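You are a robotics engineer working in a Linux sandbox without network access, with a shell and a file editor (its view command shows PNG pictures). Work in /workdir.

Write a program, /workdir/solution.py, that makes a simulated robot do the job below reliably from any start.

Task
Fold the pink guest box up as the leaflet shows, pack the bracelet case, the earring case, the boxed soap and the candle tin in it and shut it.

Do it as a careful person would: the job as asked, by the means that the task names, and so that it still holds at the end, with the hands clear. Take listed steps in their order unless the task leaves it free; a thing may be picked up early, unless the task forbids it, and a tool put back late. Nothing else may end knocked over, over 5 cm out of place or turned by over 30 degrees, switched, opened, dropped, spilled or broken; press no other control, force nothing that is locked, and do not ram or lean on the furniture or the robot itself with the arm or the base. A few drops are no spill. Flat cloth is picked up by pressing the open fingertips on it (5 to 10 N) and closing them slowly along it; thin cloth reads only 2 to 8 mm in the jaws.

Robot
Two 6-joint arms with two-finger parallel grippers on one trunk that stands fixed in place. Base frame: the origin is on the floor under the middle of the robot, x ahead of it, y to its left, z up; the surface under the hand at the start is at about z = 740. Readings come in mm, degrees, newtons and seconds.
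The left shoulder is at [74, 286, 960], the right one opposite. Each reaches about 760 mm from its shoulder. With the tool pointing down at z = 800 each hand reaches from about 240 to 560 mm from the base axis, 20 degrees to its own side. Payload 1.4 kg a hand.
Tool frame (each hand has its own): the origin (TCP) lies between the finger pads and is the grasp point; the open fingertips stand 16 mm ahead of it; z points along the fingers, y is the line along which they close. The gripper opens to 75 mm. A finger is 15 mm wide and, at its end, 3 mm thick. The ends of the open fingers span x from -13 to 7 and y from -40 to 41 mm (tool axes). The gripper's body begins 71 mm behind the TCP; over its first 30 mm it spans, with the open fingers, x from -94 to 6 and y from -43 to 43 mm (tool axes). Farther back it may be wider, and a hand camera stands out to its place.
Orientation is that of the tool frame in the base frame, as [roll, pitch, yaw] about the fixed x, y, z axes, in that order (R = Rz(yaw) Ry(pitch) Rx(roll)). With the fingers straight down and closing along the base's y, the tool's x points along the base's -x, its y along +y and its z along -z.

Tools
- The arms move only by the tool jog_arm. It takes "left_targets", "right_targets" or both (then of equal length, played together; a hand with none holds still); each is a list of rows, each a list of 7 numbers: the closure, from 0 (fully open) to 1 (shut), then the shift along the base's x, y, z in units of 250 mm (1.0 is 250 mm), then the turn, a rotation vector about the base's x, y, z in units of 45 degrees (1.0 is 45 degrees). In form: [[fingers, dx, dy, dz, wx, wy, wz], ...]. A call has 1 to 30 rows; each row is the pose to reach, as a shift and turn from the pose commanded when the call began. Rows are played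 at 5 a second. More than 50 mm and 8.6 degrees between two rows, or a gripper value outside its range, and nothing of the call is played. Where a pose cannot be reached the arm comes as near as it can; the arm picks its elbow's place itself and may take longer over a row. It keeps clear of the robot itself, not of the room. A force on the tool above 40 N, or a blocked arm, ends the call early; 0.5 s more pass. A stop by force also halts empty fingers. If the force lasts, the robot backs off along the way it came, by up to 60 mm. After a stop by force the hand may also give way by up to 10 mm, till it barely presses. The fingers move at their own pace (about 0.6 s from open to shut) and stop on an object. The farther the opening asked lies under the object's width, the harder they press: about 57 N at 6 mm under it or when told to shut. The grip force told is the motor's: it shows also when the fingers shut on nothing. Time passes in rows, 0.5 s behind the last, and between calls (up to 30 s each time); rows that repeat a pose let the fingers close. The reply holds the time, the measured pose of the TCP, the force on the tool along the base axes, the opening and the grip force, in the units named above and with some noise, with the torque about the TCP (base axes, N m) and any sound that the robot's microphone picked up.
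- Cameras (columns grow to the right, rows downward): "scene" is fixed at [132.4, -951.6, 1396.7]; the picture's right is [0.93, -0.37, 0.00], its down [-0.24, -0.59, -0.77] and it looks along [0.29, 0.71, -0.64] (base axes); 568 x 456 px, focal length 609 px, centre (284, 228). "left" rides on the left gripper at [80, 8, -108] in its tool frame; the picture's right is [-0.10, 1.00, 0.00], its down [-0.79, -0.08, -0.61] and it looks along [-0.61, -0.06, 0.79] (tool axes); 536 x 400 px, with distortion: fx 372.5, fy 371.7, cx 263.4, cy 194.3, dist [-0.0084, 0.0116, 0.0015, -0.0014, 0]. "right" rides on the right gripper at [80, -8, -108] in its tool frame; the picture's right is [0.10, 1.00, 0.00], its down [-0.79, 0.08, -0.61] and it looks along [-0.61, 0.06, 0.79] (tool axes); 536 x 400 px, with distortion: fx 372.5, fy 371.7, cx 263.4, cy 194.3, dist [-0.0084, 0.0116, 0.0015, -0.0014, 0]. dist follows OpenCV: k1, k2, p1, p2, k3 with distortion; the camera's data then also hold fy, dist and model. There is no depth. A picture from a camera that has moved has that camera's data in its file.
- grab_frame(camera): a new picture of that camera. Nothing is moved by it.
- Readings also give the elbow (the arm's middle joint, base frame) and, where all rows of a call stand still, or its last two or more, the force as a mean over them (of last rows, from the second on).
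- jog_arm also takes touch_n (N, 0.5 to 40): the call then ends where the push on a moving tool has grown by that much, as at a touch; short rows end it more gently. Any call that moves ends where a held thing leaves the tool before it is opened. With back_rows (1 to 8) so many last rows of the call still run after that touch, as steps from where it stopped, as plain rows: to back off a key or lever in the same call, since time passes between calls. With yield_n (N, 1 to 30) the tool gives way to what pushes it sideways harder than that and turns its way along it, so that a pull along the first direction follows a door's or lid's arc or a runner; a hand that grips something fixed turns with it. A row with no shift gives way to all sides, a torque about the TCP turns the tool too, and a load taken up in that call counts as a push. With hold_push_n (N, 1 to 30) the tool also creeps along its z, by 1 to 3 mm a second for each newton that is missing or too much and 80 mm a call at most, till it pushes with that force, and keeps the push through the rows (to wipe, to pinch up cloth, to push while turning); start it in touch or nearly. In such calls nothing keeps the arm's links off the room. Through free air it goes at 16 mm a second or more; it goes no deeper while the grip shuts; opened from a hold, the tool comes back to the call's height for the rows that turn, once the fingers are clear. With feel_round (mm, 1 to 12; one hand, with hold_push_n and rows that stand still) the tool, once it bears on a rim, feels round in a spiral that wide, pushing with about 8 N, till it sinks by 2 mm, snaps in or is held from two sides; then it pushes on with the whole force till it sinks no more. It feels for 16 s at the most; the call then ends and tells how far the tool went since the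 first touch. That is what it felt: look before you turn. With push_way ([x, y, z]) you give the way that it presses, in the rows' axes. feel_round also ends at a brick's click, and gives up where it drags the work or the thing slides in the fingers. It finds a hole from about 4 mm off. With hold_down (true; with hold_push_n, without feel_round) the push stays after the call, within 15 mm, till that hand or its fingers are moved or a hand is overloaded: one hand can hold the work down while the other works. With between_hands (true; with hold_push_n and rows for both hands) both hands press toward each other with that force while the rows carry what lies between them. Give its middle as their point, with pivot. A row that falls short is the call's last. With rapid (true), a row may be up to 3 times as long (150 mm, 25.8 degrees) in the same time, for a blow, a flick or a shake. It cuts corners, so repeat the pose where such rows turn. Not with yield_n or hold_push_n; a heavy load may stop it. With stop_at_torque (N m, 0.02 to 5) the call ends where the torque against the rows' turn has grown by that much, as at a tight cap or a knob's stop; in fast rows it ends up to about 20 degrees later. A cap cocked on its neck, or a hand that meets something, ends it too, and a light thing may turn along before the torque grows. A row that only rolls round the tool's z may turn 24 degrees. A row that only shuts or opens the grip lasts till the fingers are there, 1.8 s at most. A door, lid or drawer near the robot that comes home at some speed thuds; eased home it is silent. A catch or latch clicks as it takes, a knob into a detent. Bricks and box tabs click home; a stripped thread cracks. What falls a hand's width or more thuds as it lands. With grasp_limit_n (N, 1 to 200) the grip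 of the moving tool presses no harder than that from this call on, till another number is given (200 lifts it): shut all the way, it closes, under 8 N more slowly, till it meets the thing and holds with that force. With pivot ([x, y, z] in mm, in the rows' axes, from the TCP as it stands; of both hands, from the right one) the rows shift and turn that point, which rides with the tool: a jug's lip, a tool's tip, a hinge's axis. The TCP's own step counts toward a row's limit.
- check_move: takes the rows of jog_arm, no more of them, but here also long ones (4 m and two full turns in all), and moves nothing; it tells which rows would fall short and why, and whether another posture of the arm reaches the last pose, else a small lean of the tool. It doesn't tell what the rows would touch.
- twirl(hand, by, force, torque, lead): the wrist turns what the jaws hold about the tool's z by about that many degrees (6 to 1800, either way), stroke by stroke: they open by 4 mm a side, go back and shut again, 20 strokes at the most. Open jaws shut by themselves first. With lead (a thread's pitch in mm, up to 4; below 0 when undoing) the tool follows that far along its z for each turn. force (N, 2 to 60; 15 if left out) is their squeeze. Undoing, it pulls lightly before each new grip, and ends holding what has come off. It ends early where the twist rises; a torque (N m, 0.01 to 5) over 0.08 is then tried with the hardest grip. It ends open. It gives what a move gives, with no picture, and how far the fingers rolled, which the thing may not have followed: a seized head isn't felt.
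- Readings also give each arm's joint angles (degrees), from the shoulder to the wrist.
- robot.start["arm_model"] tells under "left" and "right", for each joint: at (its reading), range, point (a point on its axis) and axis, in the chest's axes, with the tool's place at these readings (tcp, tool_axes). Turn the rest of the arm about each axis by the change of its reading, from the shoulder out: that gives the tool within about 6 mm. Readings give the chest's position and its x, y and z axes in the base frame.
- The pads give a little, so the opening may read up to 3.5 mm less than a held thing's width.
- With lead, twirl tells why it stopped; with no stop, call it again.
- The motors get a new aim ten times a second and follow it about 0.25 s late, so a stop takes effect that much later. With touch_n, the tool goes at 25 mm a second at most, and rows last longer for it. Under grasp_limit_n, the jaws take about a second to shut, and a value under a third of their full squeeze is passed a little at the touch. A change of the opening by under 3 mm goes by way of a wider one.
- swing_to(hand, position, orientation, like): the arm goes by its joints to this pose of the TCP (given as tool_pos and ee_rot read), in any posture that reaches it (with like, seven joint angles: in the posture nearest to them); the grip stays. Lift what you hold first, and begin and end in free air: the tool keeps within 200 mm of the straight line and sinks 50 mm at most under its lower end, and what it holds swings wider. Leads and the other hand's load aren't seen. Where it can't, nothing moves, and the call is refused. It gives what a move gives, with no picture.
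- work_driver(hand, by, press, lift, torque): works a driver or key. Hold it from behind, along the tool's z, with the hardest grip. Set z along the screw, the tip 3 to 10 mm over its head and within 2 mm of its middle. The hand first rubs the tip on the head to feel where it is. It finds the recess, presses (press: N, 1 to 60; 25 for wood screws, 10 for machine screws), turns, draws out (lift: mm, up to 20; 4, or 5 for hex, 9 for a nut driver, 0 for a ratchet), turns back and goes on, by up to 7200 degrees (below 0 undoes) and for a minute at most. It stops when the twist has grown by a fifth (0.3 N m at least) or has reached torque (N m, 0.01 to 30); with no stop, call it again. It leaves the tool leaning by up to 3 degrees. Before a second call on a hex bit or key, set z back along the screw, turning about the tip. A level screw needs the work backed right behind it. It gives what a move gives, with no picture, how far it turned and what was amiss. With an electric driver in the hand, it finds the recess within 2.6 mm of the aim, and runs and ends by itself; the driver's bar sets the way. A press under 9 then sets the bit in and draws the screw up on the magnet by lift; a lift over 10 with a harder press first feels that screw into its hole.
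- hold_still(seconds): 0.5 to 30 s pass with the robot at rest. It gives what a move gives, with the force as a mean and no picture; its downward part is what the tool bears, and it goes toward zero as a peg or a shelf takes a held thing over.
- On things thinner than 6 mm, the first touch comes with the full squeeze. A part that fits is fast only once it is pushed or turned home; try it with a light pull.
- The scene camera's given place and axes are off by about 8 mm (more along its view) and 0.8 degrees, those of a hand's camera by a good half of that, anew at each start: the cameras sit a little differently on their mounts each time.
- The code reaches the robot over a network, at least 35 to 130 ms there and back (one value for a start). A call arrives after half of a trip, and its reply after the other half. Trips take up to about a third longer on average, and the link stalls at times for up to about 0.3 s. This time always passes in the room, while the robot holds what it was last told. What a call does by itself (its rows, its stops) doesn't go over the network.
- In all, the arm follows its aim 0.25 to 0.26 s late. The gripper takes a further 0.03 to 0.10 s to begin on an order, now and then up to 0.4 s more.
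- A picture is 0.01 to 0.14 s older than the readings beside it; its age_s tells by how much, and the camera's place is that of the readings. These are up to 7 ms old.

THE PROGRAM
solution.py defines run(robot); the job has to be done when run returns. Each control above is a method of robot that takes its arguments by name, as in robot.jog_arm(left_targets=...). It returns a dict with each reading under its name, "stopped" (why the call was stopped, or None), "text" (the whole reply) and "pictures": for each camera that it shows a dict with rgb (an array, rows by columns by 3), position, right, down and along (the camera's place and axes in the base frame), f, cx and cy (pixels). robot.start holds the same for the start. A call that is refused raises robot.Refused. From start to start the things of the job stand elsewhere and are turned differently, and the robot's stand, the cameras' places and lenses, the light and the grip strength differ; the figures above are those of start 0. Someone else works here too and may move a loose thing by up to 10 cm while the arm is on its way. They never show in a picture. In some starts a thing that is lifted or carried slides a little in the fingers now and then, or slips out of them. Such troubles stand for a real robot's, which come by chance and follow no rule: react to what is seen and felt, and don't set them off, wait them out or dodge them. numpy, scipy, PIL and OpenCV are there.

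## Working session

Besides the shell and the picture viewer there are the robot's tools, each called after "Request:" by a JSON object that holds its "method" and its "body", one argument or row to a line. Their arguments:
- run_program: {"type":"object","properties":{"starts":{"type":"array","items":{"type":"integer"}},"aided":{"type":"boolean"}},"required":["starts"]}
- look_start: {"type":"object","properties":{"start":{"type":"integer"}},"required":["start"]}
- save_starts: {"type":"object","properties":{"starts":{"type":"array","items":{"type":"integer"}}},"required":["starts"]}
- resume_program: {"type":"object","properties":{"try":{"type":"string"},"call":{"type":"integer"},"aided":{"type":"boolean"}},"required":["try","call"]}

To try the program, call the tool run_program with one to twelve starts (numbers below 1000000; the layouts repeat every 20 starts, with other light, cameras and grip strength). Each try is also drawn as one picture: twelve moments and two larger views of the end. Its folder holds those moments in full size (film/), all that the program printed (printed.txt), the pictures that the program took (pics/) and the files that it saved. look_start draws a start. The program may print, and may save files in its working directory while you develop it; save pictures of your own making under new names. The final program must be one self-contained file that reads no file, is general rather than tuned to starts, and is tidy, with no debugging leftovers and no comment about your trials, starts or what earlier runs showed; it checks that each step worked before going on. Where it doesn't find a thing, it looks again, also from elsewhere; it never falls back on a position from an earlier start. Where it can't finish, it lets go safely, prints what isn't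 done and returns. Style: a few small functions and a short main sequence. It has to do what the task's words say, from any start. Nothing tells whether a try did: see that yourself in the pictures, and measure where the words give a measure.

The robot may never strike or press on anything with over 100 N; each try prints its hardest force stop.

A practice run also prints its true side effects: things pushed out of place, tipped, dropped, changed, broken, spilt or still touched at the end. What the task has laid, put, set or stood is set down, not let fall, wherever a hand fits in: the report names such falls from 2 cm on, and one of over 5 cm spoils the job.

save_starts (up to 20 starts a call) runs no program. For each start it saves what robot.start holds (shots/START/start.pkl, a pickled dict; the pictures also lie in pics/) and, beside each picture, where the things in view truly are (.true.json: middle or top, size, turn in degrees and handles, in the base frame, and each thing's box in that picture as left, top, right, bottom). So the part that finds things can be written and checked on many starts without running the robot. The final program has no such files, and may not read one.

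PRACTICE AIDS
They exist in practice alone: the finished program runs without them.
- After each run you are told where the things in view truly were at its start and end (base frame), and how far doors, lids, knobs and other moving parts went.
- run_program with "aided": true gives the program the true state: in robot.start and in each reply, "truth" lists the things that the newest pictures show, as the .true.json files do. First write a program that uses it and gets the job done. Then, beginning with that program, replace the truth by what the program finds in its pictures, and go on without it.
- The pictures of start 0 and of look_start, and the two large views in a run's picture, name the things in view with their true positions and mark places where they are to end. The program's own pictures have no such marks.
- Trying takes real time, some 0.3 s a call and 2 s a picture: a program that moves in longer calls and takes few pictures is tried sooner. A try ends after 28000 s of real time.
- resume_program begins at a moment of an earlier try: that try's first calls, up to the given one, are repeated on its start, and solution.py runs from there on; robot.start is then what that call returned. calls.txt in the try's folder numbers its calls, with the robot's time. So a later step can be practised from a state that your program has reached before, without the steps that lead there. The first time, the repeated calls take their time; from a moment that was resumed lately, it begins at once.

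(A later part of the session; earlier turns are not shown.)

```bash
cd /workdir && cat p/a_geom.py p/b_arm.py
```

```text
"""Folds the pink guest box, packs it and shuts it.

Places are in mm, angles in degrees.  The world frame is that of the flat blank as first
seen: origin on top of the middle of its floor, y toward the front wall, x away from the robot.
"""
import re
from collections import namedtuple
from contextlib import suppress
from functools import cached_property
from itertools import count, product

import cv2
import numpy as np
from scipy import ndimage
from scipy.spatial.transform import Rotation

X, Y, Z = np.eye(3)
NONE = np.zeros(3)


class Failed(Exception):
    """A step could not be done."""


class HeldUp(Failed):
    """A move ended early."""


class NoRoom(Failed):
    """The hands cannot get at something where it is."""


# ---------------------------------------------------------------- geometry

def vec(*values):
    return np.array(values, float)


def norm(v):
    return float(np.linalg.norm(v))


def sin(a):
    return np.sin(np.radians(a))


def cos(a):
    return np.cos(np.radians(a))


def atan2(y, x):
    return np.degrees(np.arctan2(y, x))


def turn(v):
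    """Rotation matrix of a rotation vector in degrees."""
    return cv2.Rodrigues(np.radians(np.asarray(v, float)))[0]


def turn_of(R):
    return np.degrees(Rotation.from_matrix(R).as_rotvec())


def down(yaw=0., tilt=0., toward=0.):
    """Tool pointing down, its camera on the side opposite to yaw, its tip leading by tilt toward an azimuth."""
    return turn(vec(sin(toward), -cos(toward), 0) * tilt) @ turn(Z * yaw) @ np.diag([-1., 1, -1])


# ---------------------------------------------------------------- the blank

def mirrored(half):
    return half + [(-x, y) for x, y in half[::-1]]


def flat_panels():
    """name: (parent, point on its crease, direction away from the parent, outline) in the flat blank."""
    panels = {
        'floor': (None, (0, 0), (0, 1), mirrored([(86.5, -91.6), (86.5, 91.6)])),
        'front': ('floor', (0, 91.6), (0, 1), mirrored([(86.5, 91.6), (86.5, 144.6)])),
        'ridge': ('front', (0, 144.6), (0, 1), mirrored([(84, 144.6), (84, 151.3)])),
        'inner': ('ridge', (0, 151.3), (0, 1), mirrored([(84, 151.3), (81, 202.4), (63, 202.4), (61, 205.4),
                                                         (31, 205.4), (29, 202.4)])),
        'back': ('floor', (0, -91.6), (0, -1), mirrored([(86.5, -144.8), (86.5, -91.6)])),
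        'lid': ('back', (0, -144.8), (0, -1), mirrored([(82.2, -318), (82.2, -144.8)])),
        'flap': ('lid', (0, -318), (0, -1), mirrored([(66, -364.2), (78, -318)]))}
    wing = [(82.2, -149.5), (82.2, -312.5), (127.8, -294.4), (127.8, -198), (115.5, -176.4), (99.8, -157.4)]
    ear = [(89.5, 88), (138, 88), (138, 128), (128, 148.2), (89.5, 148.2)]
    for where, s in (('far', 1), ('near', -1)):
        side = where + ' side'
        panels[side] = ('floor', (s * 86.5, 0), (s, 0),
                        [(s * 86.5, -88), (s * 139.9, -88), (s * 139.9, 88), (s * 86.5, 88)][::s])
        panels[where + ' wing'] = ('lid', (s * 82.2, -245), (s, 0), [(s * x, y) for x, y in wing][::s])
        for end, e in (('front', 1), ('back', -1)):
            panels[f'{where} {end} ear'] = (side, (s * 114, e * 88), (0, e), [(s * x, e * y) for x, y in ear][::s * e])
    return {name: (parent, vec(*at, 0), vec(*out, 0), np.array([(*p, 0.) for p in outline]))
            for name, (parent, at, out, outline) in panels.items()}


PANELS = flat_panels()
CARD = 3.


def family(name):
    """A panel and all that hang on it."""
    return [name] + [member for child in PANELS if PANELS[child][0] == name for member in family(child)]


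class Box:
    """Where the blank lies and how far each crease is bent."""

    def __init__(self):
        self.at = np.zeros(3)
        self.yaw = 0.
        self.bend = dict.fromkeys(PANELS, 0.)

    def state(self, names):
        return vec(*self.at[:2], self.yaw, *(self.bend[name] for name in names))

    def varied(self, state, names):
        """The box at another place and yaw, and with other bends of the named creases."""
        box = Box()
        box.at, box.yaw, box.bend = vec(*state[:2], 0), state[2], {**self.bend, **dict(zip(names, state[3:]))}
        return box

    def way(self, *v):
        return turn(Z * self.yaw) @ vec(*v)

    def place(self, *p):
        return self.at + self.way(*p)

    def frames(self, **bends):
        """name: (R, t) that carry each panel from the flat blank to the world."""
        bend, frames = {**self.bend, **bends}, {None: (turn(Z * self.yaw), self.at)}
        for name, (parent, at, out, _) in PANELS.items():
            R, t = frames[parent]
            fold, hinge = turn(vec(out[1], -out[0], 0) * bend[name]), at - Z * CARD / 2
            frames[name] = R @ fold, t + R @ (hinge - fold @ hinge)
        return frames

    def point(self, name, *p, **bends):
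        """Where a point of the flat blank has come to."""
        R, t = self.frames(**bends)[name]
        return R @ vec(*p) + t

    def rims(self, names=PANELS, **bends):
        """Points along the edges of some panels."""
        frames, points = self.frames(**bends), []
        for name in names:
            (R, t), outline = frames[name], PANELS[name][3]
            for a, b in zip(outline, np.roll(outline, -1, 0)):
                points.append(np.linspace(a, b, int(norm(b - a) / 10) + 2) @ R.T + t)
        return np.vstack(points)


UPRIGHT, ON_EDGE, UPSIDE_DOWN = 0, 90, 180
ANY_WAY = UPRIGHT, ON_EDGE, UPSIDE_DOWN


class Item:
    """One of the things to pack: its middle, and its axes along its length, width and height."""

    def __init__(self, name, size, tint, place):
        self.name, self.own_size, self.tint, self.place = name, vec(*size), tint, place
        self.at, self.R = None, np.eye(3)
        self.seat = None  # its middle and axes in the hand that holds it
        self.missed = []  # orientations of the hand in which it could not be picked up
        self.tin = 'tin' in name
        self.lie(UPRIGHT)

    def lie(self, roll):
        """Takes the item to be rolled about its length by this angle."""
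        self.roll, self.size = roll, abs(turn(X * roll) @ self.own_size).round()
        self.round = self.tin and roll != ON_EDGE
        square = self.size[0] == self.size[1]
        self.period = 1 if self.round else 360 if self.tin else 90 if square else 180  # it looks the same when turned by this

    def outline(self, step=8):
        """Points round the item at half its height, in its own axes."""
        if self.round:
            return np.array([(cos(a), sin(a), 0) for a in np.arange(0, 360, 2.25 * step)]) * self.size / 2
        corners = np.array([(1, 1, 0), (-1, 1, 0), (-1, -1, 0), (1, -1, 0)]) * self.size / 2
        return np.vstack([np.linspace(a, b, int(norm(b - a) / step) + 1, endpoint=False)
                          for a, b in zip(corners, np.roll(corners, -1, 0))])

    def rim(self):
        """Points on its top."""
        if self.at is None:
            return np.zeros((0, 3))
        return np.vstack([self.outline() * k + Z * self.size[2] / 2 for k in (1, .5)]) @ self.R.T + self.at


def things_to_pack():
    """The items: their sizes, their shares of red and of blue against the card's, and their places in the box."""
    return [Item('bracelet case', (115, 40, 22), (-.22, -.14), (0, 2)),
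            Item('earring case', (46, 46, 26), (-.24, .07), (-36, -49)),
            Item('boxed soap', (65, 42, 22), (-.33, -.13), (0, 49)),
            Item('candle tin', (54, 54, 26), (-.16, -.3), (32, -52))]


def distance(a, b):
    """Least distance between two sets of points, seen from above."""
    return np.linalg.norm(a[:, None, :2] - b[:, :2], axis=2).min(initial=999)


def heading(R):
    return atan2(R[1, 0], R[0, 0])


# ---------------------------------------------------------------- the arms

LOWEST, HIGHEST = vec(-148, -88, 2, -88, 2, -118), vec(173, 118, 175, 88, 178, 118)
STIFFNESS = vec(1.35, 1.35, 1.35, .2, .2, .2)  # N m per degree
LASH = vec(.155, .03, .03, .07, .04, .04)  # how far a joint trails its reading
TIP = vec(0, 0, 15.5)
OPEN = 75.
BOARD = 752.  # about how high the blank lies
# Errors of an arm's readings: base shift and turn, joint offsets, camera shift and turn, sag per N m.
USUAL_ERRORS = np.r_[np.zeros(18), 0, .03, .03, .4, .65, 0]
ERROR_SPREAD = vec(25, 25, 8, 1.2, 1.2, 4, .5, 2, 2, 3, 3, 3, 5, 5, 5, .45, .45, .45, .001, .05, .1, .3, .2, .001)
# Balls that cover an arm: link, centre, radius, and 1 for a pair on the fingers, 2 for a fixed pair.
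BALLS = [(6, 5, 4, 13, 1, 1), (6, -5, 17, -13, 1, 1), (6, 2, 21, -45, 6, 1), (6, -24, 14, -34, 1, 1),
         (6, -69, 15, -47, 4, 1), (6, -23, 21, -67, 3, 1), (6, 1, 32, -76, 4, 2), (6, -83, 35, -83, 5, 2),
         (6, -40, 37, -86, 5, 2), (6, -42, 0, -135, 24, 0), (6, -45, 0, -152, 30, 0), (6, 90, 0, -118, 8, 0),
         (6, 35, 0, -111, 8, 0), (4, -60, 0, 0, 35, 0), (4, 0, 0, -5, 32, 0), (3, 8, 0, 8, 43, 0),
         (2, 0, 0, 0, 45, 0)] + [(2, -60, 0, z, 34, 0) for z in (50, 100, 150, 200)]
BALLS = np.array([(link, x, y * s, z, r, s * (pair == 1)) for link, x, y, z, r, pair in BALLS
                  for s in ((1, -1) if pair else (1,))], float)
RADII = BALLS[:, 4]
TRUNK = np.array(list(product(np.linspace(-60, 163, 8), range(-420, 421, 30), (784, 864))))
BASKET = np.array(list(product((180, 205, 240), range(-740, -390, 12), (68,))))  # beyond the right end of the board
WALL = 598.  # beyond its left end

# What a hand is to do: the place midway between its fingertips, its orientation and opening, the force
# that it exerts and where along the closing line, and in how many rows it gets there (0: by the distance).
Aim = namedtuple('Aim', 'p R width force lever rows', defaults=(OPEN, NONE, 0., 0))


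class Arm:
    """Kinematics of one arm, with the errors of its readings as calibrated."""

    def __init__(self, name):
        self.name, self.sign = name, 1. if name == 'right' else -1.
        s = self.sign
        self.axes = np.array([Z * s, Y, Y, Y, X * s, Z * s])
        self.pivots = np.array([[60, 0, 960], [80, 0, 960], [80, 0, 1224], [20, 0, 1469], [20, 0, 1543],
                                [20, 0, 1578], [64, 0, 1709.3]]) - Y * 300 * s
        self.mount = vec(80, -8 * s, -108), turn(-Z * 5.57 * s) @ turn(-Y * 37.58) @ turn(Z * 90)
        self.base = np.eye(3), BOARD * Z
        self.errors = USUAL_ERRORS
        self.travel = np.zeros(6)
        self.q = self.aim = self.card = None

    def links(self, q):
        """Orientation and origin of each link, the tool last, in the base frame."""
        R, t, Rs, ts = np.eye(3), NONE, [], []
        for axis, pivot, angle in zip(self.axes, self.pivots, q - vec(0, 0, 0, 0, 90, 0)):
            ts.append(R @ pivot + t)
            R = R @ turn(axis * angle)
            t = ts[-1] - R @ pivot
            Rs.append(R)
        return np.array(Rs + [R]), np.array(ts + [R @ self.pivots[6] + t])

    def pose(self, q):
        Rs, ts = self.links(q)
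        return ts[6], Rs[6]

    def angles(self, p, R):
        """Joint angles for a pose of the TCP in the base frame, and the reach that is left."""
        x, y, z = p - R @ vec(44, 0, 166.3) - self.pivots[0]
        M = turn(-Z * atan2(y, x)) @ R
        pitch = atan2(M[0, 2], M[2, 2]) % 360
        r, z = np.hypot(x, y) - 20 - 74 * sin(pitch), z - 74 * cos(pitch)
        elbow = np.degrees(np.arccos(np.clip((r * r + z * z - 264 ** 2 - 252.24 ** 2) / (2 * 264 * 252.24), -1, 1)))
        shoulder = atan2(r, z) - atan2(252.24 * sin(elbow), 264 + 252.24 * cos(elbow))
        q = vec(self.sign * atan2(y, x), shoulder, elbow + 13.76, pitch - shoulder - elbow - 13.76,
                90 - self.sign * np.degrees(np.arcsin(np.clip(M[1, 2], -1, 1))), self.sign * atan2(M[1, 0], M[1, 1]))
        return q, 512 - np.hypot(r, z)

    def torques(self, q, loads):
        """Joint torques of forces, given as (last joint that bears it, place, force)."""
        Rs, ts = self.links(q)
        axes, torques = np.einsum('kij,kj->ki', Rs[:6], self.axes), np.zeros(6)
        for last, place, force in loads(Rs, ts):
            torques[:last + 1] += (np.cross(force, axes) * (place - ts[:6])).sum(1)[:last + 1] / 1000
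        return torques

    def weight(self, q):
        return self.torques(q, lambda Rs, ts: [
            (1, (ts[1] + ts[2]) / 2, -12.75 * Z), (2, (ts[2] + ts[3]) / 2, -9.81 * Z), (3, ts[3], -3.92 * Z),
            (4, ts[4], -3.92 * Z), (5, ts[6] + Rs[6] @ vec(-44, 0, -100), -7.85 * Z)])

    def to_world(self, errors=None):
        e = self.errors if errors is None else errors
        R = turn(e[3:6]) @ self.base[0].T
        return R, e[:3] - R @ self.base[1]

    def tool(self, q, travel=0., errors=None, weight=None):
        """Where the tool truly is in the world at these readings."""
        e = self.errors if errors is None else errors
        p, R = self.pose(q + e[6:12] + e[18:] * (self.weight(q) if weight is None else weight) - LASH * travel)
        B, t = self.to_world(e)
        return B @ p + t, B @ R

    def camera(self, q, travel, errors=None, weight=None):
        e = self.errors if errors is None else errors
        p, R = self.tool(q, travel, e, weight)
        return p + R @ (self.mount[0] + e[12:15]), R @ turn(e[15:18]) @ self.mount[1]

    def solve(self, aim):
        """True joint angles at an aim, those to command for it, and the room left to the arm's limits."""
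        B, t = self.to_world()
        true, reach = self.angles(B.T @ (aim.p - aim.R @ TIP - t), B.T @ aim.R)
        q = true - self.errors[6:12]
        q = q - self.errors[18:] * self.weight(q)
        if aim.force.any():
            point = TIP + Y * aim.lever
            q = q + self.torques(true, lambda Rs, ts: [(5, ts[6] + Rs[6] @ point, B.T @ aim.force)]) / STIFFNESS
        return true, q, min(3 * reach, 3 * min((q - LOWEST).min(), (HIGHEST - q).min(), q[2] - 22))

    def balls(self, q, width):
        Rs, ts = self.links(q)
        link = BALLS[:, 0].astype(int)
        return np.einsum('kij,kj->ki', Rs[link], BALLS[:, 1:4] + BALLS[:, 5:] * Y * width / 2) + ts[link]

    def room(self, pairs):
        """How far the balls of the arm, as it lies and as commanded, are from the robot, the leaflet, the table and the wall."""
        B, t = self.to_world()
        trunk = np.hypot(np.maximum(pairs[..., 0] - 155, 0), np.maximum(abs(pairs[..., 2] - 823) - 39, 0))
        shoulder = np.hypot(pairs[..., 0] - 70, pairs[..., 1] + 300 * self.sign)
        x, y, z = np.moveaxis(pairs[..., 0, :, :] @ B.T + t, -1, 0)
        leaflet = np.maximum((235 - x) * cos(20) + z * sin(20), y - 170)
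        return min((trunk - RADII).min() - 12, (shoulder - RADII)[..., BALLS[:, 0] == 6].min() - 85,
                   (leaflet - RADII).min() - 8, (z - RADII)[..., BALLS[:, 5] == 0].min() - 8, (WALL - y - RADII).min())

    def survey(self, aims, things=None):
        """The room that the arm has by itself through these aims, and its balls as it lies and as commanded."""
        room, balls = 99., []
        for aim in aims:
            true, q, slack = self.solve(aim)
            if slack < 0:
                return slack - 100, None
            pair = np.array([self.balls(true, aim.width), self.balls(q, aim.width)])
            room = min(room, slack + 5, self.room(pair))
            if things is not None:
                room = min(room, hand_gap(aim, things) + 5)
            balls.append(pair)
        return room, np.array(balls)


def hand_gap(aim, points):
    """Least distance from the fingers, the gripper's body and the camera to some points."""
    x, y, z = ((points - aim.p) @ aim.R + TIP).T
    up, out = 15.5 - z, abs(y) - aim.width / 2
    finger = np.max([-up, x - 7, (-x - 6 - .93 * up) * .73, -out, out - np.maximum(2 + .16 * up, .37 * up - 1.2),
                     up - 87], 0)
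    body = np.max([z + 71, -z - 230, x - 6, -94 - x, abs(y) - 45], 0)
    camera = np.max([z + 88, -z - 145, x - 105, -x, abs(y) - 32], 0)
    return min(finger.min(), body.min(), camera.min())


def arm_gap(a, b):
    """Least distance between two arms, each given by its balls at several aims."""
    gaps = np.linalg.norm(a[:, None, :, :, None] - b[None, :, :, None], axis=-1) - RADII[:, None] - RADII
    return gaps.min() - 14


def between(a, b, t):
    return Aim(a.p + (b.p - a.p) * t, turn(turn_of(b.R @ a.R.T) * t) @ a.R, a.width + (b.width - a.width) * t,
               a.force + (b.force - a.force) * t, a.lever + (b.lever - a.lever) * t)


def raised(aim, height):
    return aim._replace(p=vec(*aim.p[:2], max(aim.p[2], height)), force=NONE, rows=0)


class Robot:
    """Moves the two arms by aims in the world frame."""

    def __init__(self, link):
        self.link, self.reading = link, link.start
        self.left, self.right = Arm('left'), Arm('right')
        self.box = Box()
        self.items = things_to_pack()
        self.clicks, self.holder, self.dice = 0, None, np.random.default_rng(1)
        self.in_work = []  # the creases that a mishap would leave in doubt
        for arm in (self.left, self.right):
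            self.settle(arm)

    def other(self, arm):
        return self.left if arm is self.right else self.right

    def nearer(self, place):
        """The arm on whose side a place lies."""
        return self.left if place[1] > self.box.at[1] - 30 else self.right

    def width(self, arm):
        return self.reading[arm.name + '_width']

    def joints(self, arm):
        R = Rotation.from_euler('xyz', self.reading[arm.name + '_ee_rot'], degrees=True).as_matrix()
        return arm.angles(vec(*self.reading[arm.name + '_tool_pos']), R)[0]

    def now(self, arm):
        p, R = arm.tool(self.joints(arm), arm.travel)
        return Aim(p + R @ TIP, R, min(OPEN, self.width(arm)))

    def settle(self, arm):
        """Takes the measured pose as the commanded one."""
        arm.q, arm.aim = self.joints(arm), self.now(arm)

    def heed(self, reading):
        """Takes a reply in, and raises HeldUp if the robot was stopped."""
        self.reading = reading
        self.clicks += reading['text'].count('click')
        if reading['stopped']:
            for arm in (self.left, self.right):
                self.settle(arm)
            raise HeldUp(reading['stopped'])

    def play(self, arm, rows, **options):
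        """Plays rows of (joint angles, opening), cut to the length that the robot takes."""
        steps, q, longest = [], arm.q, 2.8 if options.get('rapid') else 1
        for goal, width in rows:
            for n in count(1):
                way = [q + (goal - q) * k / n for k in range(n + 1)]
                poses = [arm.pose(q) for q in way]
                if all(max(norm(p1 - p0) / 44, norm(turn_of(R1 @ R0.T)) / 8.1) < longest
                       for (p0, R0), (p1, R1) in zip(poses, poses[1:])):
                    break
            steps += [(q, width) for q in way[1:]]
            q = goal
        for first in range(0, len(steps), 30):
            (p0, R0), targets = arm.pose(arm.q), []
            for q, width in steps[first:first + 30]:
                p, R = arm.pose(q)
                targets.append([float(np.clip(1 - width / OPEN, 0, 1)), *((p - p0) / 250).tolist(),
                                *(turn_of(R @ R0.T) / 45).tolist()])
                arm.travel, arm.q = np.clip(arm.travel + (q - arm.q) / .4, -1, 1), q
            self.heed(self.link.jog_arm(**{arm.name + '_targets': targets}, **options))
            short = re.search(r'out of reach\D*(\d+)', self.reading['text'])
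            if short:
                arm.q, arm.aim = steps[:first + int(short[1])][-1][0], self.now(arm)
                raise HeldUp(f'the {arm.name} arm fell short')

    def trace(self, arm, start, aims, pace=14):
        """Rows along straight lines through the aims."""
        rows, least = [], min(-8, arm.solve(start)[2] - 5)
        for aim in aims:
            n = aim.rows or int(max(norm(aim.p - start.p) / pace, norm(turn_of(aim.R @ start.R.T)) / 7.5,
                                    norm(aim.force - start.force) / 6) + 1)
            for k in range(1, n + 1):
                step = between(start, aim, k / n)
                _, q, slack = arm.solve(step)
                if slack < least:
                    raise NoRoom(f'the {arm.name} arm does not reach')
                rows.append((q, step.width))
            start = aim
        return rows

    def move(self, arm, *aims, pace=14, **options):
        rows = self.trace(arm, arm.aim, aims, pace)
        arm.aim = aims[-1]._replace(rows=0)
        self.play(arm, rows, **options)

    def shut(self, arm, force, *aims):
        """Shuts the jaws with a limited force, moving through the aims or else at rest."""
        rows = self.trace(arm, arm.aim, aims or [arm.aim._replace(rows=3)])
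        arm.aim = (aims[-1] if aims else arm.aim)._replace(width=0., rows=0)
        self.play(arm, [(q, 0.) for q, _ in rows], grasp_limit_n=force)
        for _ in range(5):
            if self.reading[arm.name + '_finger_force'] < .6 * min(force, 40):
                note('   closing', round(self.width(arm)), self.reading[arm.name + '_finger_force'])
                self.wait(.5)

    def swing(self, arm, aim):
        """Goes to an aim in free air by an absolute command, so that the commanded pose is known exactly."""
        q = arm.solve(aim)[1]
        p, R = arm.pose(q)
        try:
            self.heed(self.link.swing_to(hand=arm.name, position=p.tolist(), like=np.insert(q, 2, 0).tolist(),
                                         orientation=Rotation.from_matrix(R).as_euler('xyz', degrees=True).tolist()))
        except self.link.Refused:
            raise HeldUp(f'the {arm.name} arm could not swing') from None
        arm.q, arm.aim = q, aim._replace(width=arm.aim.width, rows=0)

    def home_in(self, arm):
        """Shifts the command until the hand stands at its aim; gives the shift."""
        aim, shift = arm.aim, NONE
        for _ in range(3):
            miss = (aim.p - self.now(arm).p) * (1, 1, 0)
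            if norm(miss) < 1.2:
                break
            shift = shift + miss
            self.move(arm, aim._replace(p=aim.p + shift, rows=2))
        note('   home', shift, aim.p - self.now(arm).p)
        return shift

    def wait(self, seconds):
        self.heed(self.link.hold_still(seconds=seconds))

    def free(self):
        """Lets go of the box, lifts both hands clear and makes their commanded poses known again."""
        for arm in sorted((self.left, self.right), key=lambda arm: norm(arm.aim.force)):
            width = 0. if arm is self.holder else min(OPEN, self.width(arm) + 14)
            for _ in range(3):
                loose = arm.aim._replace(width=width, force=NONE, rows=4)
                with suppress(Failed):
                    self.move(arm, loose, self.highest(arm, loose, self.clearance(loose.p, loose.p)))
                    self.swing(arm, arm.aim)
                    break
                with suppress(Failed):
                    self.swing(arm, self.now(arm)._replace(p=self.now(arm).p + vec(10, 0, 10)))

    def lying(self, arm):
        """The balls of an arm as it stands."""
        return np.array([[arm.balls(arm.solve(arm.aim)[0], arm.aim.width), arm.balls(arm.q, arm.aim.width)]])

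    def gap(self, arm, aim):
        """How far an arm would be from the other one at an aim."""
        return arm_gap(np.array([[arm.balls(arm.solve(aim)[1], aim.width)]]), self.lying(self.other(arm)))

    def in_world(self, arm):
        """The balls of an arm in the world."""
        B, t = arm.to_world()
        return self.lying(arm)[0, 0] @ B.T + t

    def fly(self, arm, aim, over=None):
        """Up, across by the joints and down to the aim; round the other arm if that is in the way."""
        if arm.solve(aim)[2] < -8:
            raise NoRoom(f'the {arm.name} arm does not reach')
        over = self.clearance(arm.aim.p, aim.p) if over is None else over
        start, end = self.highest(arm, arm.aim, over), self.highest(arm, aim, over)
        if start.p[2] > arm.aim.p[2] + 25 and self.gap(arm, start) < min(22, self.gap(arm, raised(arm.aim, 0)) - 3):
            note('   aside', arm.name, start.p)
            start = self.highest(arm, arm.aim._replace(p=arm.aim.p - Y * 40 * arm.sign), over)
        best = None
        for ahead, aside in ((0, 0), (40, 0), (0, 60), (40, 60), (0, 120), (80, 0)):
            detour = [a._replace(p=a.p + vec(ahead, -aside * arm.sign, 0)) for a in (start, end) if ahead or aside]
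            _, qs, slacks = zip(*map(arm.solve, [start, *detour, end]))
            way = np.array([[arm.balls(a + (b - a) * t, max(aim.width, arm.aim.width))] * 2
                            for a, b in zip(qs, qs[1:]) for t in np.linspace(0, 1, 9)])
            room = min(arm_gap(way, self.lying(self.other(arm))), arm.room(way), *slacks[1:-1])
            if best is None or room > best[0] + 3:
                best = room, qs
            if room > 0:
                break
        loose = [arm.aim._replace(force=NONE)] if arm.aim.force.any() else []
        rows = self.trace(arm, arm.aim, loose + [start], 28) if start.p[2] > arm.aim.p[2] + 1 or loose else []
        rows += [(q, aim.width) for q in best[1][1:]]
        if end.p[2] > aim.p[2] + 1:
            rows += rows[-1:] + self.trace(arm, end, [aim._replace(rows=0)], 22)
        arm.aim = aim._replace(rows=0)
        try:
            self.play(arm, rows)
        except HeldUp:
            if self.reading['stopped']:
                raise
            self.swing(arm, end)
            self.move(arm, aim._replace(rows=0))

    def clearance(self, a, b):
        """The height at which a hand passes over all that lies between two places."""
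        points = self.things()
        near = np.linalg.norm(points[:, None, :2] - np.linspace(a, b, 9)[:, :2], axis=2).min(1) < 110
        return points[near, 2].max(initial=30) + 36

    @staticmethod
    def highest(arm, aim, height):
        """The aim raised to a height, or as near to it as the arm reaches."""
        while arm.solve(raised(aim, height))[2] < 0 and height > aim.p[2]:
            height -= 8
        return raised(aim, height)

    def in_base(self, arm):
        """Where the box is for an arm."""
        handy = vec(380, -60 * arm.sign, 800)
        return handy + (self.box.at - arm.tool(arm.angles(handy, down())[0])[0]) @ arm.to_world()[0]

    def rest(self, arm, aside=250):
        """The aim at which a hand waits beside the box."""
        (B, t), (x, y, _) = arm.to_world(), self.in_base(arm)
        place = B @ vec(np.clip(x - 60, 290, 380), y - aside * arm.sign, 0) + t
        return Aim(vec(place[0], min(place[1], WALL - 75), max(130, self.things()[:, 2].max() + 35)), B @ down(), arm.aim.width)

    def park(self, arm):
        rests = [self.rest(arm, aside) for aside in (250, 330, 420)]
        rest = next((rest for rest in rests if self.gap(arm, rest) > 20 and arm.solve(rest)[2] > 0), rests[0])
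        if norm(rest.p - arm.aim.p) > 30 or norm(turn_of(rest.R @ arm.aim.R.T)) > 10:
            self.fly(arm, rest)

    def park_both(self, first):
        for arm in (first, self.other(first)):
            self.park(arm)

    def things(self, box=True, but=None):
        """Points that a hand has to keep off."""
        rims = self.box.rims()
        return np.vstack([BASKET, rims[(rims[:, 2] > 22) & box]] + [item.rim() for item in self.items if item is not but])

    def choose(self, plans, things=None, holds=None, least=-8, enough=18):
        """Of plans, given as (arm, aims), the one that leaves most room; with holds, also the other hand's aim.

        Without holds, the other hand steps aside if it has to."""
        best, others, near = (-np.inf, None, None, None), {}, self.things()
        for rank, (arm, aims) in enumerate(plans):
            if best[0] > enough - .01 * rank:
                break
            other = self.other(arm)
            samples = aims[::len(aims) // 9 + 1] + [aims[-1], max(aims, key=lambda aim: norm(aim.force))] * (len(aims) > 8)
            room, balls = arm.survey(samples, things)
            if arm not in others and room > -50:
                ways = holds(other) if holds else [self.rest(other, d) for d in (250, 330, 420) if not other.aim.force.any()]
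                others[arm] = [(99., self.lying(other), None)] * (not holds) + [(*other.survey([a], near), a) for a in ways]
            for place, (own, other_balls, hold) in enumerate(others.get(arm, ())):
                cost = .01 * (rank + place) + 3 * (place > 0 and not holds)
                if min(room, own, enough) - cost > max(best[0], -50):
                    score = min(room, own, arm_gap(balls, other_balls), enough) - cost
                    if score > best[0]:
                        best = score, arm, aims, hold
        room, arm, aims, hold = best
        roomy(arm, room, enough)
        if room < least:
            raise NoRoom('the hands have no room')
        if hold and not holds:
            self.fly(self.other(arm), hold)
        return arm, aims, hold
```

```bash
cd /workdir && cat p/c_see.py
```

```text
# ---------------------------------------------------------------- pictures

def fit(misses, prior, spread, start=None, rounds=3):
    """Robust least squares with a prior; the misses come in units of their noise.  Gives values and covariance."""
    x = prior if start is None else start
    for _ in range(rounds):
        r = misses(x)
        J = np.array([misses(x + step) - r for step in np.diag(spread) / 1000]).T * 1000
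        trust = 1 / (1 + (r / max(2, 2.5 * np.median(abs(r)))) ** 2)
        covariance = np.linalg.inv(J.T @ (J * trust[:, None]) + np.eye(len(x)))
        x = x - spread * (covariance @ (J.T @ (trust * r) + (x - prior) / spread))
    return x, covariance * np.outer(spread, spread)


def camera_pose(picture):
    u, _, v = np.linalg.svd(np.array([picture[axis] for axis in ('right', 'down', 'along')], float).T)
    return vec(*picture['position']), u @ v


def hand_hulls(width):
    """Corners of the two fingers and of the gripper's body in the tool frame, with a margin."""
    fingers = [[(x, s * (width / 2 + y), z) for xs, ys, z in (((-8, 9), (-3, 5), 18), ((-90, 9), (-3, 34), -71))
                for x in xs for y in ys] for s in (1, -1)]
    return [np.array(hull, float) for hull in fingers + [list(product((-94, 6), (-90, 90), (-66, -100)))]]


class View:
    """A picture and the pose of its camera in the world."""

    def __init__(self, picture, p, R):
        self.p, self.R, self.picture = p, R, picture
        self.rgb = cv2.GaussianBlur(picture['rgb'].astype(np.float32), (0, 0), .8)
        red, green, blue = np.log(self.rgb + 10).transpose(2, 0, 1)
        self.tone = np.dstack([green, red - green, blue - green])
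        washed_out = np.clip((self.rgb[..., 0] - 246) / 7, 0, 1) * np.clip((self.rgb[..., 1] - 190) / 30, 0, 2)
        self.pink = (red - green + np.minimum(blue - green, 0)) * (1 + washed_out)
        self.votes = np.clip((self.pink - .17) * 12, -1, 1)
        self.free = np.ones(red.shape, np.float32)

    def project(self, points, p=None, R=None):
        x, y, z = ((points - (self.p if p is None else p)) @ (self.R if R is None else R)).T
        x, y, picture = x / np.maximum(z, 5), y / np.maximum(z, 5), self.picture
        k1, k2, p1, p2 = picture.get('dist', [0] * 4)[:4]
        r = np.minimum(x * x + y * y, 2)
        k = 1 + k1 * r + k2 * r * r + 2 * (p1 * y + p2 * x)
        return np.array([picture['f'] * (x * k + p2 * r) + picture['cx'],
                         picture.get('fy', picture['f']) * (y * k + p1 * r) + picture['cy']]).T

    def hide(self, hull):
        hull = hull[(hull - self.p) @ self.R[:, 2] > 15]
        if len(hull):
            cv2.fillConvexPoly(self.free, cv2.convexHull(self.project(hull).astype(np.int32)), 0)

    def read(self, image, pixels):
        """Values at some pixels; NaN where nothing is seen."""
        grid = pixels.reshape(len(pixels), -1, 2).astype(np.float32)
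        values, free = (cv2.remap(layer, grid, None, cv2.INTER_LINEAR) for layer in (image, self.free))
        values[free < .99] = np.nan
        return values.reshape(pixels.shape[:-1] + image.shape[2:])

    def cells(self, pixels):
        """The rows and columns of some pixels, and whether something is seen there."""
        inside = np.clip(pixels + .5, 0, vec(*self.free.shape[::-1]) - 1)
        column, row = inside.astype(int).transpose(2, 0, 1)
        return row, column, (inside == pixels + .5).all(2) * self.free[row, column]

    @cached_property
    def lines(self):
        """How near each pixel is to a sharp edge, for three tolerances and twelve directions."""
        gx, gy = (cv2.Sobel(self.tone * np.float32((1, 2, 2)), -1, 1 - k, k) / 8 for k in (0, 1))
        a, b = (cv2.GaussianBlur(part.sum(2), (0, 0), 1) for part in (gx * gx - gy * gy, 2 * gx * gy))
        angle, steep = np.arctan2(b, a) / 2, np.hypot(a, b) ** .5
        rows, columns = np.indices(steep.shape, np.float32)
        near, far = ([cv2.remap(steep, columns + d * np.cos(angle), rows + d * np.sin(angle), cv2.INTER_LINEAR)
                      for d in (-reach, reach)] for reach in (1, 4))
        sharp = np.maximum(steep - .8 * np.minimum(*far), 0) * (steep >= np.maximum(*near))
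        sharp = np.uint8(255 * sharp ** 2 / (sharp ** 2 + .009 ** 2))
        ways = [sharp * (abs(np.sin(angle - np.pi * k / 12)) > .93) for k in range(12)]
        return {size: np.array([cv2.GaussianBlur(cv2.dilate(way, np.ones((size, size))), (0, 0), size / 3) for way in ways])
                for size in (3, 7, 13)}

    def across(self, points, alongs, outs):
        """Pixels of points on edges, and the directions in the picture along and across these edges."""
        pixels = self.project(points)
        along = self.project(points + alongs) - pixels
        along /= np.linalg.norm(along, axis=1, keepdims=True) + 1e-9
        normal = along[:, ::-1] * (1, -1)
        return pixels, along, normal * np.sign(((self.project(points + outs) - pixels) * normal).sum(1, keepdims=True))

    def drops(self, edges, reach):
        """How steeply the pink ends at steps across each edge."""
        pixels, along, normal = self.across(*edges)
        steps = np.arange(-reach - 3, reach + 3.1, .5)
        line = pixels[:, None] + normal[:, None] * (steps[:, None] + .55)
        pink = sum(self.read(self.pink, line + along[:, None] * shift) for shift in (-2, 0, 2)) / 3
        return pixels, normal, steps[5:-5], -ndimage.gaussian_filter1d(pink, 1.6, order=1, truncate=3)[:, 5:-5] / .03

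    def find_edges(self, edges, reach):
        """Which edges are seen within reach of where they are expected, their pixels and their normals."""
        pixels, normal, steps, drop = self.drops(edges, reach)
        peak = np.nan_to_num(np.minimum(drop, 1 + drop / 5) * np.exp(-(steps / reach / 1.3) ** 2))[:, 1:-1].argmax(1) + 1
        before, top, after = (drop[np.arange(len(peak)), peak + k] for k in (-1, 0, 1))
        offset = steps[peak] + np.clip((before - after) / np.minimum(before + after - 2 * top, -1e-6) / 4, -1.5, 1.5)
        found = (top > .6) & np.isfinite(offset)
        return found, (pixels + normal * offset[:, None])[found], normal[found]


# ---------------------------------------------------------------- seeing the box

def blank_map():
    """The number of the panel at each mm of the flat blank, counted from 1."""
    numbers = np.zeros((800, 800), np.uint8)
    for number, (_, _, _, outline) in enumerate(PANELS.values(), 1):
        cv2.fillPoly(numbers, [np.round(outline[:, 1::-1] + 400).astype(np.int32)], number)
    return numbers


def blank_edges():
    """Points along the outlines of the flat panels: panel, place, directions along and out, is it cut, is it a slot's."""
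    rows = []
    for number, outline in [*enumerate(panel[3] for panel in PANELS.values()), *((0, slot) for slot in SLOTS)]:
        for a, b in zip(outline, np.roll(outline, -1, 0)):
            along = (b - a) / norm(b - a)
            for point in np.linspace(a + 3 * along, b - 3 * along, int(norm(b - a) / 5) * (norm(b - a) > 9)):
                x, y, _ = np.round(point + 2.4 * np.cross(along, Z) + 400).astype(int)
                rows.append((number, point, along, np.cross(along, Z), BLANK[x, y] == 0, len(outline) == 2))
    return [np.array(column) for column in zip(*rows)]


SLOTS = [np.array([(30 * s, 85.7, 0), (65 * s, 85.7, 0)]) for s in (1, -1)]
BLANK = blank_map()
EDGES = blank_edges()


def depth(Rs, ts, eye, points):
    """Where the sight lines to some points first meet a panel, as shares of their lengths."""
    start = np.einsum('kij,ki->kj', Rs, eye - ts)[:, None]
    ways = (points - eye) @ Rs
    shares = (-CARD / 2 - start[..., 2]) / (ways[..., 2] + 1e-9)
    x, y = np.clip(start[..., :2] + ways[..., :2] * shares[..., None] + 400.5, 0, 799).astype(int).transpose(2, 0, 1)
    return np.where((BLANK[x, y] == np.arange(1, len(Rs) + 1)[:, None]) & (shares > 0), shares, np.inf).min(0)


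def stacked(box):
    return [np.array(column) for column in zip(*list(box.frames().values())[1:])]


def carried(frames, panel, flat):
    """Where some points of the flat panels have come to."""
    return np.einsum('kij,kj->ki', frames[0][panel], flat) + frames[1][panel]


def box_edges(box, eye, names=PANELS):
    """The edges where pink ends as seen from a place: their panels and flat places, and how they lie in the world.

    The directions across them are shorter where more card lies behind, and an edge is hard to see."""
    Rs, ts = stacked(box)
    rolled = box.bend['ridge'] > 80
    wanted = np.array([name in names and not (rolled and ('front ear' in name or name == 'inner')) for name in PANELS])
    panel, flat, along, out, cut, slot = (column[wanted[EDGES[0]] & ~(EDGES[5] & rolled)] for column in EDGES)
    over = ((eye - ts) * Rs[:, :, 2]).sum(1)[panel] + CARD / 2
    flat = flat - np.outer(over < 0, Z) * CARD - 1.7 * slot[:, None] * out
    point, along, out, back = (np.einsum('kij,kj->ki', Rs[panel], v) for v in (flat, along, out, np.outer(-np.sign(over), Z)))
    point = point + ts[panel]
    far = np.linalg.norm(point - eye, axis=1)
    shown = (depth(Rs, ts, eye, point) > 1 - 2.5 / far) & (cut | (abs(over) > .13 * far))
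    beside = np.cross(along, point - eye)
    beside *= np.sign((beside * (out + .2 * back)).sum(1, keepdims=True)) / np.linalg.norm(beside, axis=1, keepdims=True)
    bare = np.isinf(depth(Rs, ts, eye, point + 2.4 * beside)) & np.isinf(depth(Rs, ts, eye, point + 7 * beside))
    keep = shown & (bare | slot | cut & ((out * (eye - point)).sum(1) > .4 * far))
    return panel[keep], flat[keep], (point[keep], along[keep], (beside * np.where(bare, 1, .3)[:, None])[keep])


def search_blank(views, near, reach, turns):
    """Slides and turns the flat blank to where it best covers the pink in the pictures."""
    steps = np.arange(-reach - 400, reach + 400, 4.)
    grid = np.stack([*np.meshgrid(steps, steps, indexing='ij'), np.zeros((len(steps),) * 2)], -1) + near
    votes = sum(np.nan_to_num(view.read(view.votes, view.project(grid))) for view in views)
    best = (-np.inf,)
    for yaw in turns:
        shape = ndimage.rotate(BLANK[::4, ::4] > 0, yaw, reshape=False, order=0)
        pattern = 2. * shape - ndimage.binary_dilation(shape, iterations=9)
        scores = cv2.matchTemplate(votes.astype(np.float32), pattern.astype(np.float32), cv2.TM_CCORR)
        best = max(best, (scores.max() / shape.sum(), yaw, np.unravel_index(scores.argmax(), scores.shape)))
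    return best[0], near + vec(*best[2], 0) * 4 - (X + Y) * reach, best[1]


def place_camera(view, box, reaches):
    """Corrects a camera's pose by the edges of the flat blank; gives its covariance, or None if they do not fit."""
    p, R, x = view.p, view.R, np.zeros(6)
    for reach in reaches:
        edges = box_edges(box, view.p)[2]
        found, pixels, normals = view.find_edges(edges, reach)
        if found.sum() < 50:
            return None

        def misses(x):
            return ((view.project(edges[0][found], p + x[:3], turn(x[3:]) @ R) - pixels) * normals).sum(1) / max(.3, reach / 16)

        x, covariance = fit(misses, np.zeros(6), vec(30, 30, 30, 4, 4, 4), x)
        view.p, view.R = p + x[:3], turn(x[3:]) @ R
    expected = np.isfinite(view.read(view.pink, view.project(edges[0]))).sum()
    note(*('   camera', x, expected, (abs(misses(x)) < 4).sum(), np.median(abs(misses(x))).round(2)) * int((abs(misses(x)) < 4).sum() < .66 * expected))
    return covariance * 12 if (abs(misses(x)) < 4).sum() > .6 * expected else None


def take(robot, arm):
    """A picture of a hand's camera, with what the hands hide left out."""
    picture = robot.link.grab_frame(camera=arm.name)['pictures'][arm.name]
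    p, R = camera_pose(picture)
    R = R @ arm.mount[1].T
    q = arm.angles(p - R @ arm.mount[0], R)[0]
    view = View(picture, *arm.camera(q, arm.travel))
    view.q, view.card = q, arm.card
    p, R = arm.tool(q, arm.travel)
    for hulls in zip(hand_hulls(robot.width(arm)), hand_hulls(robot.width(arm) if arm is robot.holder else arm.aim.width)):
        view.hide(np.vstack(hulls) @ R.T + p)
    B, t = arm.to_world()
    view.hide(TRUNK @ B.T + t)
    for centre, radius in zip(robot.in_world(robot.other(arm)), RADII + 14):
        view.hide(centre + radius * np.array([(cos(a), sin(a), 0) for a in range(0, 360, 45)]) @ view.R.T)
    record(robot, arm, view)
    return view


def viewpoint(arm, target, yaw, tilt, toward, distance):
    """The aim at which a hand's camera has a target in the middle of its free view."""
    R = down(yaw, tilt, toward)
    return Aim(target - R @ (arm.mount[0] + vec(-sin(25), 0, cos(25)) * distance - TIP), R, 0.)


def in_sight(arm, aim, target):
    """Whether the trunk leaves the view from an aim to a target and its surroundings free."""
    B, t = arm.to_world()
    eye, target = (aim.p + aim.R @ (arm.mount[0] - TIP) - t) @ B, (target - t) @ B
    return np.interp(TRUNK[-1, 2], (target[2], eye[2]), (target[0], eye[0])) > TRUNK[-1, 0] + 45


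def find_blank(robot):
    """Makes the flat blank the world frame."""
    for arm in (robot.left, robot.right):
        arm.base, arm.errors = (np.eye(3), BOARD * Z), USUAL_ERRORS
        arm.aim = robot.now(arm)
    arms = sorted((robot.left, robot.right), key=lambda arm: -arm.sign * arm.aim.p[1])
    for ahead, aside in ((300, 190), (360, 110), (280, 330)):
        for arm in arms:
            robot.fly(arm, Aim(vec(ahead, -aside * arm.sign, 215), down(15 * arm.sign), 0.), 0)
            robot.swing(arm, arm.aim)
        views = [take(robot, arm) for arm in arms]
        picture = robot.link.grab_frame(camera='scene')['pictures']['scene']
        p, R = camera_pose(picture)
        views.append(View(picture, p - BOARD * Z, R))
        views[-1].free[views[-1].rgb.max(2) < 105] = 0
        score, at, yaw = search_blank(views, vec(400, 0, 0), 400, np.arange(-40, 41, 2.))
        note('blank', score, at, yaw)
        if score > .5:
            for arm in arms:
                arm.base = turn(Z * yaw), at + BOARD * Z
                arm.aim = robot.now(arm)
            return
    raise Failed('the blank was not found')


def varied_views(robot, arm):
    """Pictures of the flat blank, each from another posture of the arm."""
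    dice = robot.dice
    for yaw in np.linspace(-95, 95, 12) * arm.sign:
        for _ in range(300):
            target = vec(dice.uniform(-110, 110), dice.uniform(-150, 150) - 60 - 70 * arm.sign, 0)
            aim = viewpoint(arm, target, yaw + dice.uniform(-30, 30), *dice.uniform((0, 0, 250), (38, 360, 360)))
            room, balls = arm.survey([aim])
            if aim.p[2] > 75 and room > 20 and in_sight(arm, aim, target) and arm_gap(balls, robot.lying(robot.other(arm))) > 30:
                try:
                    robot.fly(arm, aim, 0)
                except HeldUp:
                    robot.free()
                    continue
                yield take(robot, arm)
                break


def calibrate(robot, arm):
    """Finds the errors of an arm's readings from pictures of the flat blank."""
    sights, tints = [], []

    def misses(errors):
        poses = [arm.camera(q, travel, errors, weight) for q, travel, weight, *_ in sights]
        return np.concatenate([scale @ np.r_[p - at, turn_of(R @ axes.T)] for (p, R), (*_, at, axes, scale) in zip(poses, sights)])

    for view in varied_views(robot, arm):
        if len(sights) < 3:
            _, at, yaw = search_blank([view], NONE, 80, np.arange(-8, 9, 2.))
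            view.p, view.R = turn(-Z * yaw) @ (view.p - at), turn(-Z * yaw) @ view.R
        covariance = place_camera(view, robot.box, (30, 30, 20, 12, 8, 5, 3, 3))
        if covariance is not None:
            scale = np.linalg.cholesky(np.linalg.inv(covariance + np.diag([.35 ** 2] * 3 + [.09 ** 2] * 3))).T
            sights.append((view.q, arm.travel, arm.weight(view.q), view.p, view.R, scale))
            tints.append(view.tone[view.votes * view.free > .9][::20, 1:])
            arm.errors, _ = fit(misses, USUAL_ERRORS, ERROR_SPREAD, arm.errors, 4)
            arm.aim = robot.now(arm)
    if len(sights) < 6:
        raise Failed(f'the {arm.name} camera does not see the blank well')
    note(arm.name, len(sights), np.array2string(arm.errors, precision=2), np.sqrt((misses(arm.errors).reshape(-1, 6) ** 2).mean(1)))
    arm.card = np.median(np.vstack(tints), 0)


def look(robot, arm, target, yaw, distance=310):
    """Takes a picture of a target from about this yaw and distance."""
    leans = [(0, 0)] + list(product((15, 30), (0, 90 * arm.sign, 180))) + [(45, 0)]
    aims = [viewpoint(arm, target, yaw + more, *lean, distance - less)
            for less, more, lean in product((0, 40, 80), (0, -25, 25, -50, 50), leans)]
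    aims.sort(key=lambda aim: not in_sight(arm, aim, target))
    _, (aim,), _ = robot.choose([(arm, [aim]) for aim in aims if aim.p[2] > 60], robot.things(), enough=12)
    robot.fly(arm, aim)
    return take(robot, arm)


def cover(view, box):
    """How well the box covers the pink in a picture, in pixels."""
    shape = np.zeros(view.pink.shape, np.uint8)
    for R, t, panel in zip(*stacked(box), PANELS.values()):
        corners = view.project((panel[3] - Z * CARD / 2) @ R.T + t)
        cv2.fillPoly(shape, [np.round(corners * 8).astype(np.int32)], 1, shift=3)
    return float((view.votes * view.free)[shape > 0].sum())


def edge_votes(view, box, names, reach=2):
    """For each edge point of some panels, whether the pink ends there: from -1 to 1, and 0 if it is not in sight."""
    edges = box_edges(box, view.p, names)[2]
    return np.nan_to_num(np.clip(view.drops(edges, reach)[3].max(1) - .8, -.6, 1)) if len(edges[0]) else np.zeros(0)


def bend_range(name):
    return -70 if 'ear' in name else -2, 96 if name in ('front', 'back', 'lid') else 125


def search_box(box, views, names, steps):
    """The state of the box that roughly fits some pictures, its place being sought in steps of these lengths."""
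    def score(x, moving=()):
        trial = box.varied(x, names)
        return sum(cover(view, trial) / 30 + (edge_votes(view, trial, moving).sum() if moving else 0) for view in views)

    guess = x = box.state(names)
    for step in steps:
        for _ in range(8 * (step > 0)):
            ways = [x] + [x + np.r_[way, np.zeros(len(names))] * step * sign for sign in (1, -1)
                          for way in (X, Y, Z / 4, np.r_[box.way(-1, 0, 0)[:2], .25])]
            x = max(ways, key=score)
            if x is ways[0]:
                break
        for k, name in enumerate(names, 3):
            last = step == steps[-1]
            bends = np.arange(*bend_range(name), 2.5 if last else 5)
            x = max((np.r_[x[:k], bend, x[k + 1:]] for bend in bends),
                    key=lambda x: score(x, family(name) * last) - abs(x[k] - guess[k]) / 6)
    return x


def refine_box(box, views, names, rough):
    """Fits the box and the named creases closely to the edges in some pictures."""
    x = prior = np.r_[rough, np.zeros(2 * len(views))]
    for reach in (8, 5, 3, 3):
        sights = []
        for view in views:
            panel, flat, edges = box_edges(box.varied(x, names), view.p)
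            found, pixels, normals = view.find_edges(edges, reach)
            sights.append((view, panel[found], flat[found], pixels, normals))

        def misses(x):
            frames = stacked(box.varied(x, names))
            return np.concatenate([((view.project(carried(frames, panel, flat)) + shift - pixels) * normals).sum(1) / .7
                                   for (view, panel, flat, pixels, normals), shift
                                   in zip(sights, x[len(rough):].reshape(-1, 2))] + [[0]])

        x, _ = fit(misses, prior, np.r_[8, 8, 3, [6] * len(names), [.7] * 2 * len(views)], x)
    return box.varied([*x[:3], *(np.clip(bend, *bend_range(name)) for bend, name in zip(x[3:], names))], names)


def agreement(box, views, names):
    """The share of some panels' edges that the pictures show where they should be."""
    votes = np.concatenate([edge_votes(view, box, names, 3) for view in views])
    return (votes > 0).sum() / ((votes != 0).sum() + len(names))


def fit_box(box, views, names):
    """Fits the box and the named creases to some pictures, from other guesses too if need be; also gives how well."""
    guesses, best = [(box, (0, 8, 3)), (box, (24, 8, 3))], (None, -1)
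    if names:
        bends = (90, -30, -30) if box.bend[names[0]] < 50 else (15, 0, 0)
        guesses.append((box.varied((*box.state(()), *bends), family(names[0])), (8, 3)))
    for guess, steps in guesses:
        fitted = refine_box(guess, views, names, search_box(guess, views, names, steps))
        again = search_box(guess.varied(fitted.state(()), ()), views, names, (0,))
        if abs(again - fitted.state(names)).max() > 5:
            fitted = refine_box(guess, views, names, again)
        share, own = agreement(fitted, views, PANELS), agreement(fitted, views, names or PANELS)
        tried(fitted, names, share, own)
        best = max(best, (fitted, share), key=lambda result: result[1])
        if share > .62 and own > .45:
            break
    return best


def outlooks(robot, arm, names):
    """Aims from which a camera could judge the box and the named creases, and the information that each would give."""
    box, dice, found = robot.box, robot.dice, []
    middle, balls = box.rims(names or ['floor']).mean(0), robot.in_world(robot.other(arm))
    nudged = [stacked(box.varied(box.state(names) + step, names)) for step in np.diag([1, 1, .4] + [1.5] * len(names))]
    for _ in range(400):
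        target = (3 * middle + box.at) / 4 + dice.uniform(-80, 80, 3) * (1, 1, 0)
        aim = viewpoint(arm, target, *dice.uniform((-100, 0, 0, 250), (100, 35, 360, 350)))
        if len(found) < 70 and aim.p[2] > 75 and in_sight(arm, aim, target) and arm.solve(aim)[2] > 12:
            eye = aim.p + aim.R @ (arm.mount[0] - TIP)
            panel, flat, (points, _, beside) = box_edges(box, eye)
            x, y, z = ((points - eye) @ aim.R @ arm.mount[1]).T
            free = (abs(x) < .68 * z) & (y > -.49 * z) & (y < np.minimum(1.2 * abs(x) - .25 * z, .28 * z))
            rays = (points - eye) / np.linalg.norm(points - eye, axis=1, keepdims=True)
            free &= (((balls - eye) ** 2).sum(1) - (rays @ (balls - eye).T) ** 2 > (RADII + 14) ** 2).all(1)
            J = np.array([((carried(frames, panel, flat) - points) * beside).sum(1) * free * 100 / z for frames in nudged])
            found.append((aim, J @ J.T))
    return found


def see(robot, arm, *names):
    """Looks where the box is and how the named creases are bent; from more sides while the pictures fit badly."""
    views, known, choices = [], np.eye(3 + len(names)) / 30, outlooks(robot, arm, names)
    while len(views) < 4 and choices:
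        def doubt(choice):
            again = sum(norm(view.p - choice[0].p - choice[0].R @ (arm.mount[0] - TIP)) < 90 for view in views)
            return np.trace(np.linalg.inv(known + choice[1])) * (1 + again + norm(turn_of(choice[0].R @ arm.aim.R.T)) / 200)

        choices.sort(key=doubt)
        _, (aim,), _ = robot.choose([(arm, [aim]) for aim, _ in choices], robot.things(), enough=12)
        known = known + next(told for choice, told in choices if choice is aim)
        robot.fly(arm, aim)
        TAG[0] = f'see {len(views)} ' + ','.join(names)
        views.append(take(robot, arm))
        if len(views) > 1:
            box, share = fit_box(robot.box, views, names)
            seen(robot, box, names, share, known)
            if share > .72 - .08 * len(views):
                robot.box.__dict__ = box.__dict__
                return
    raise Failed('the box does not look as expected')
```

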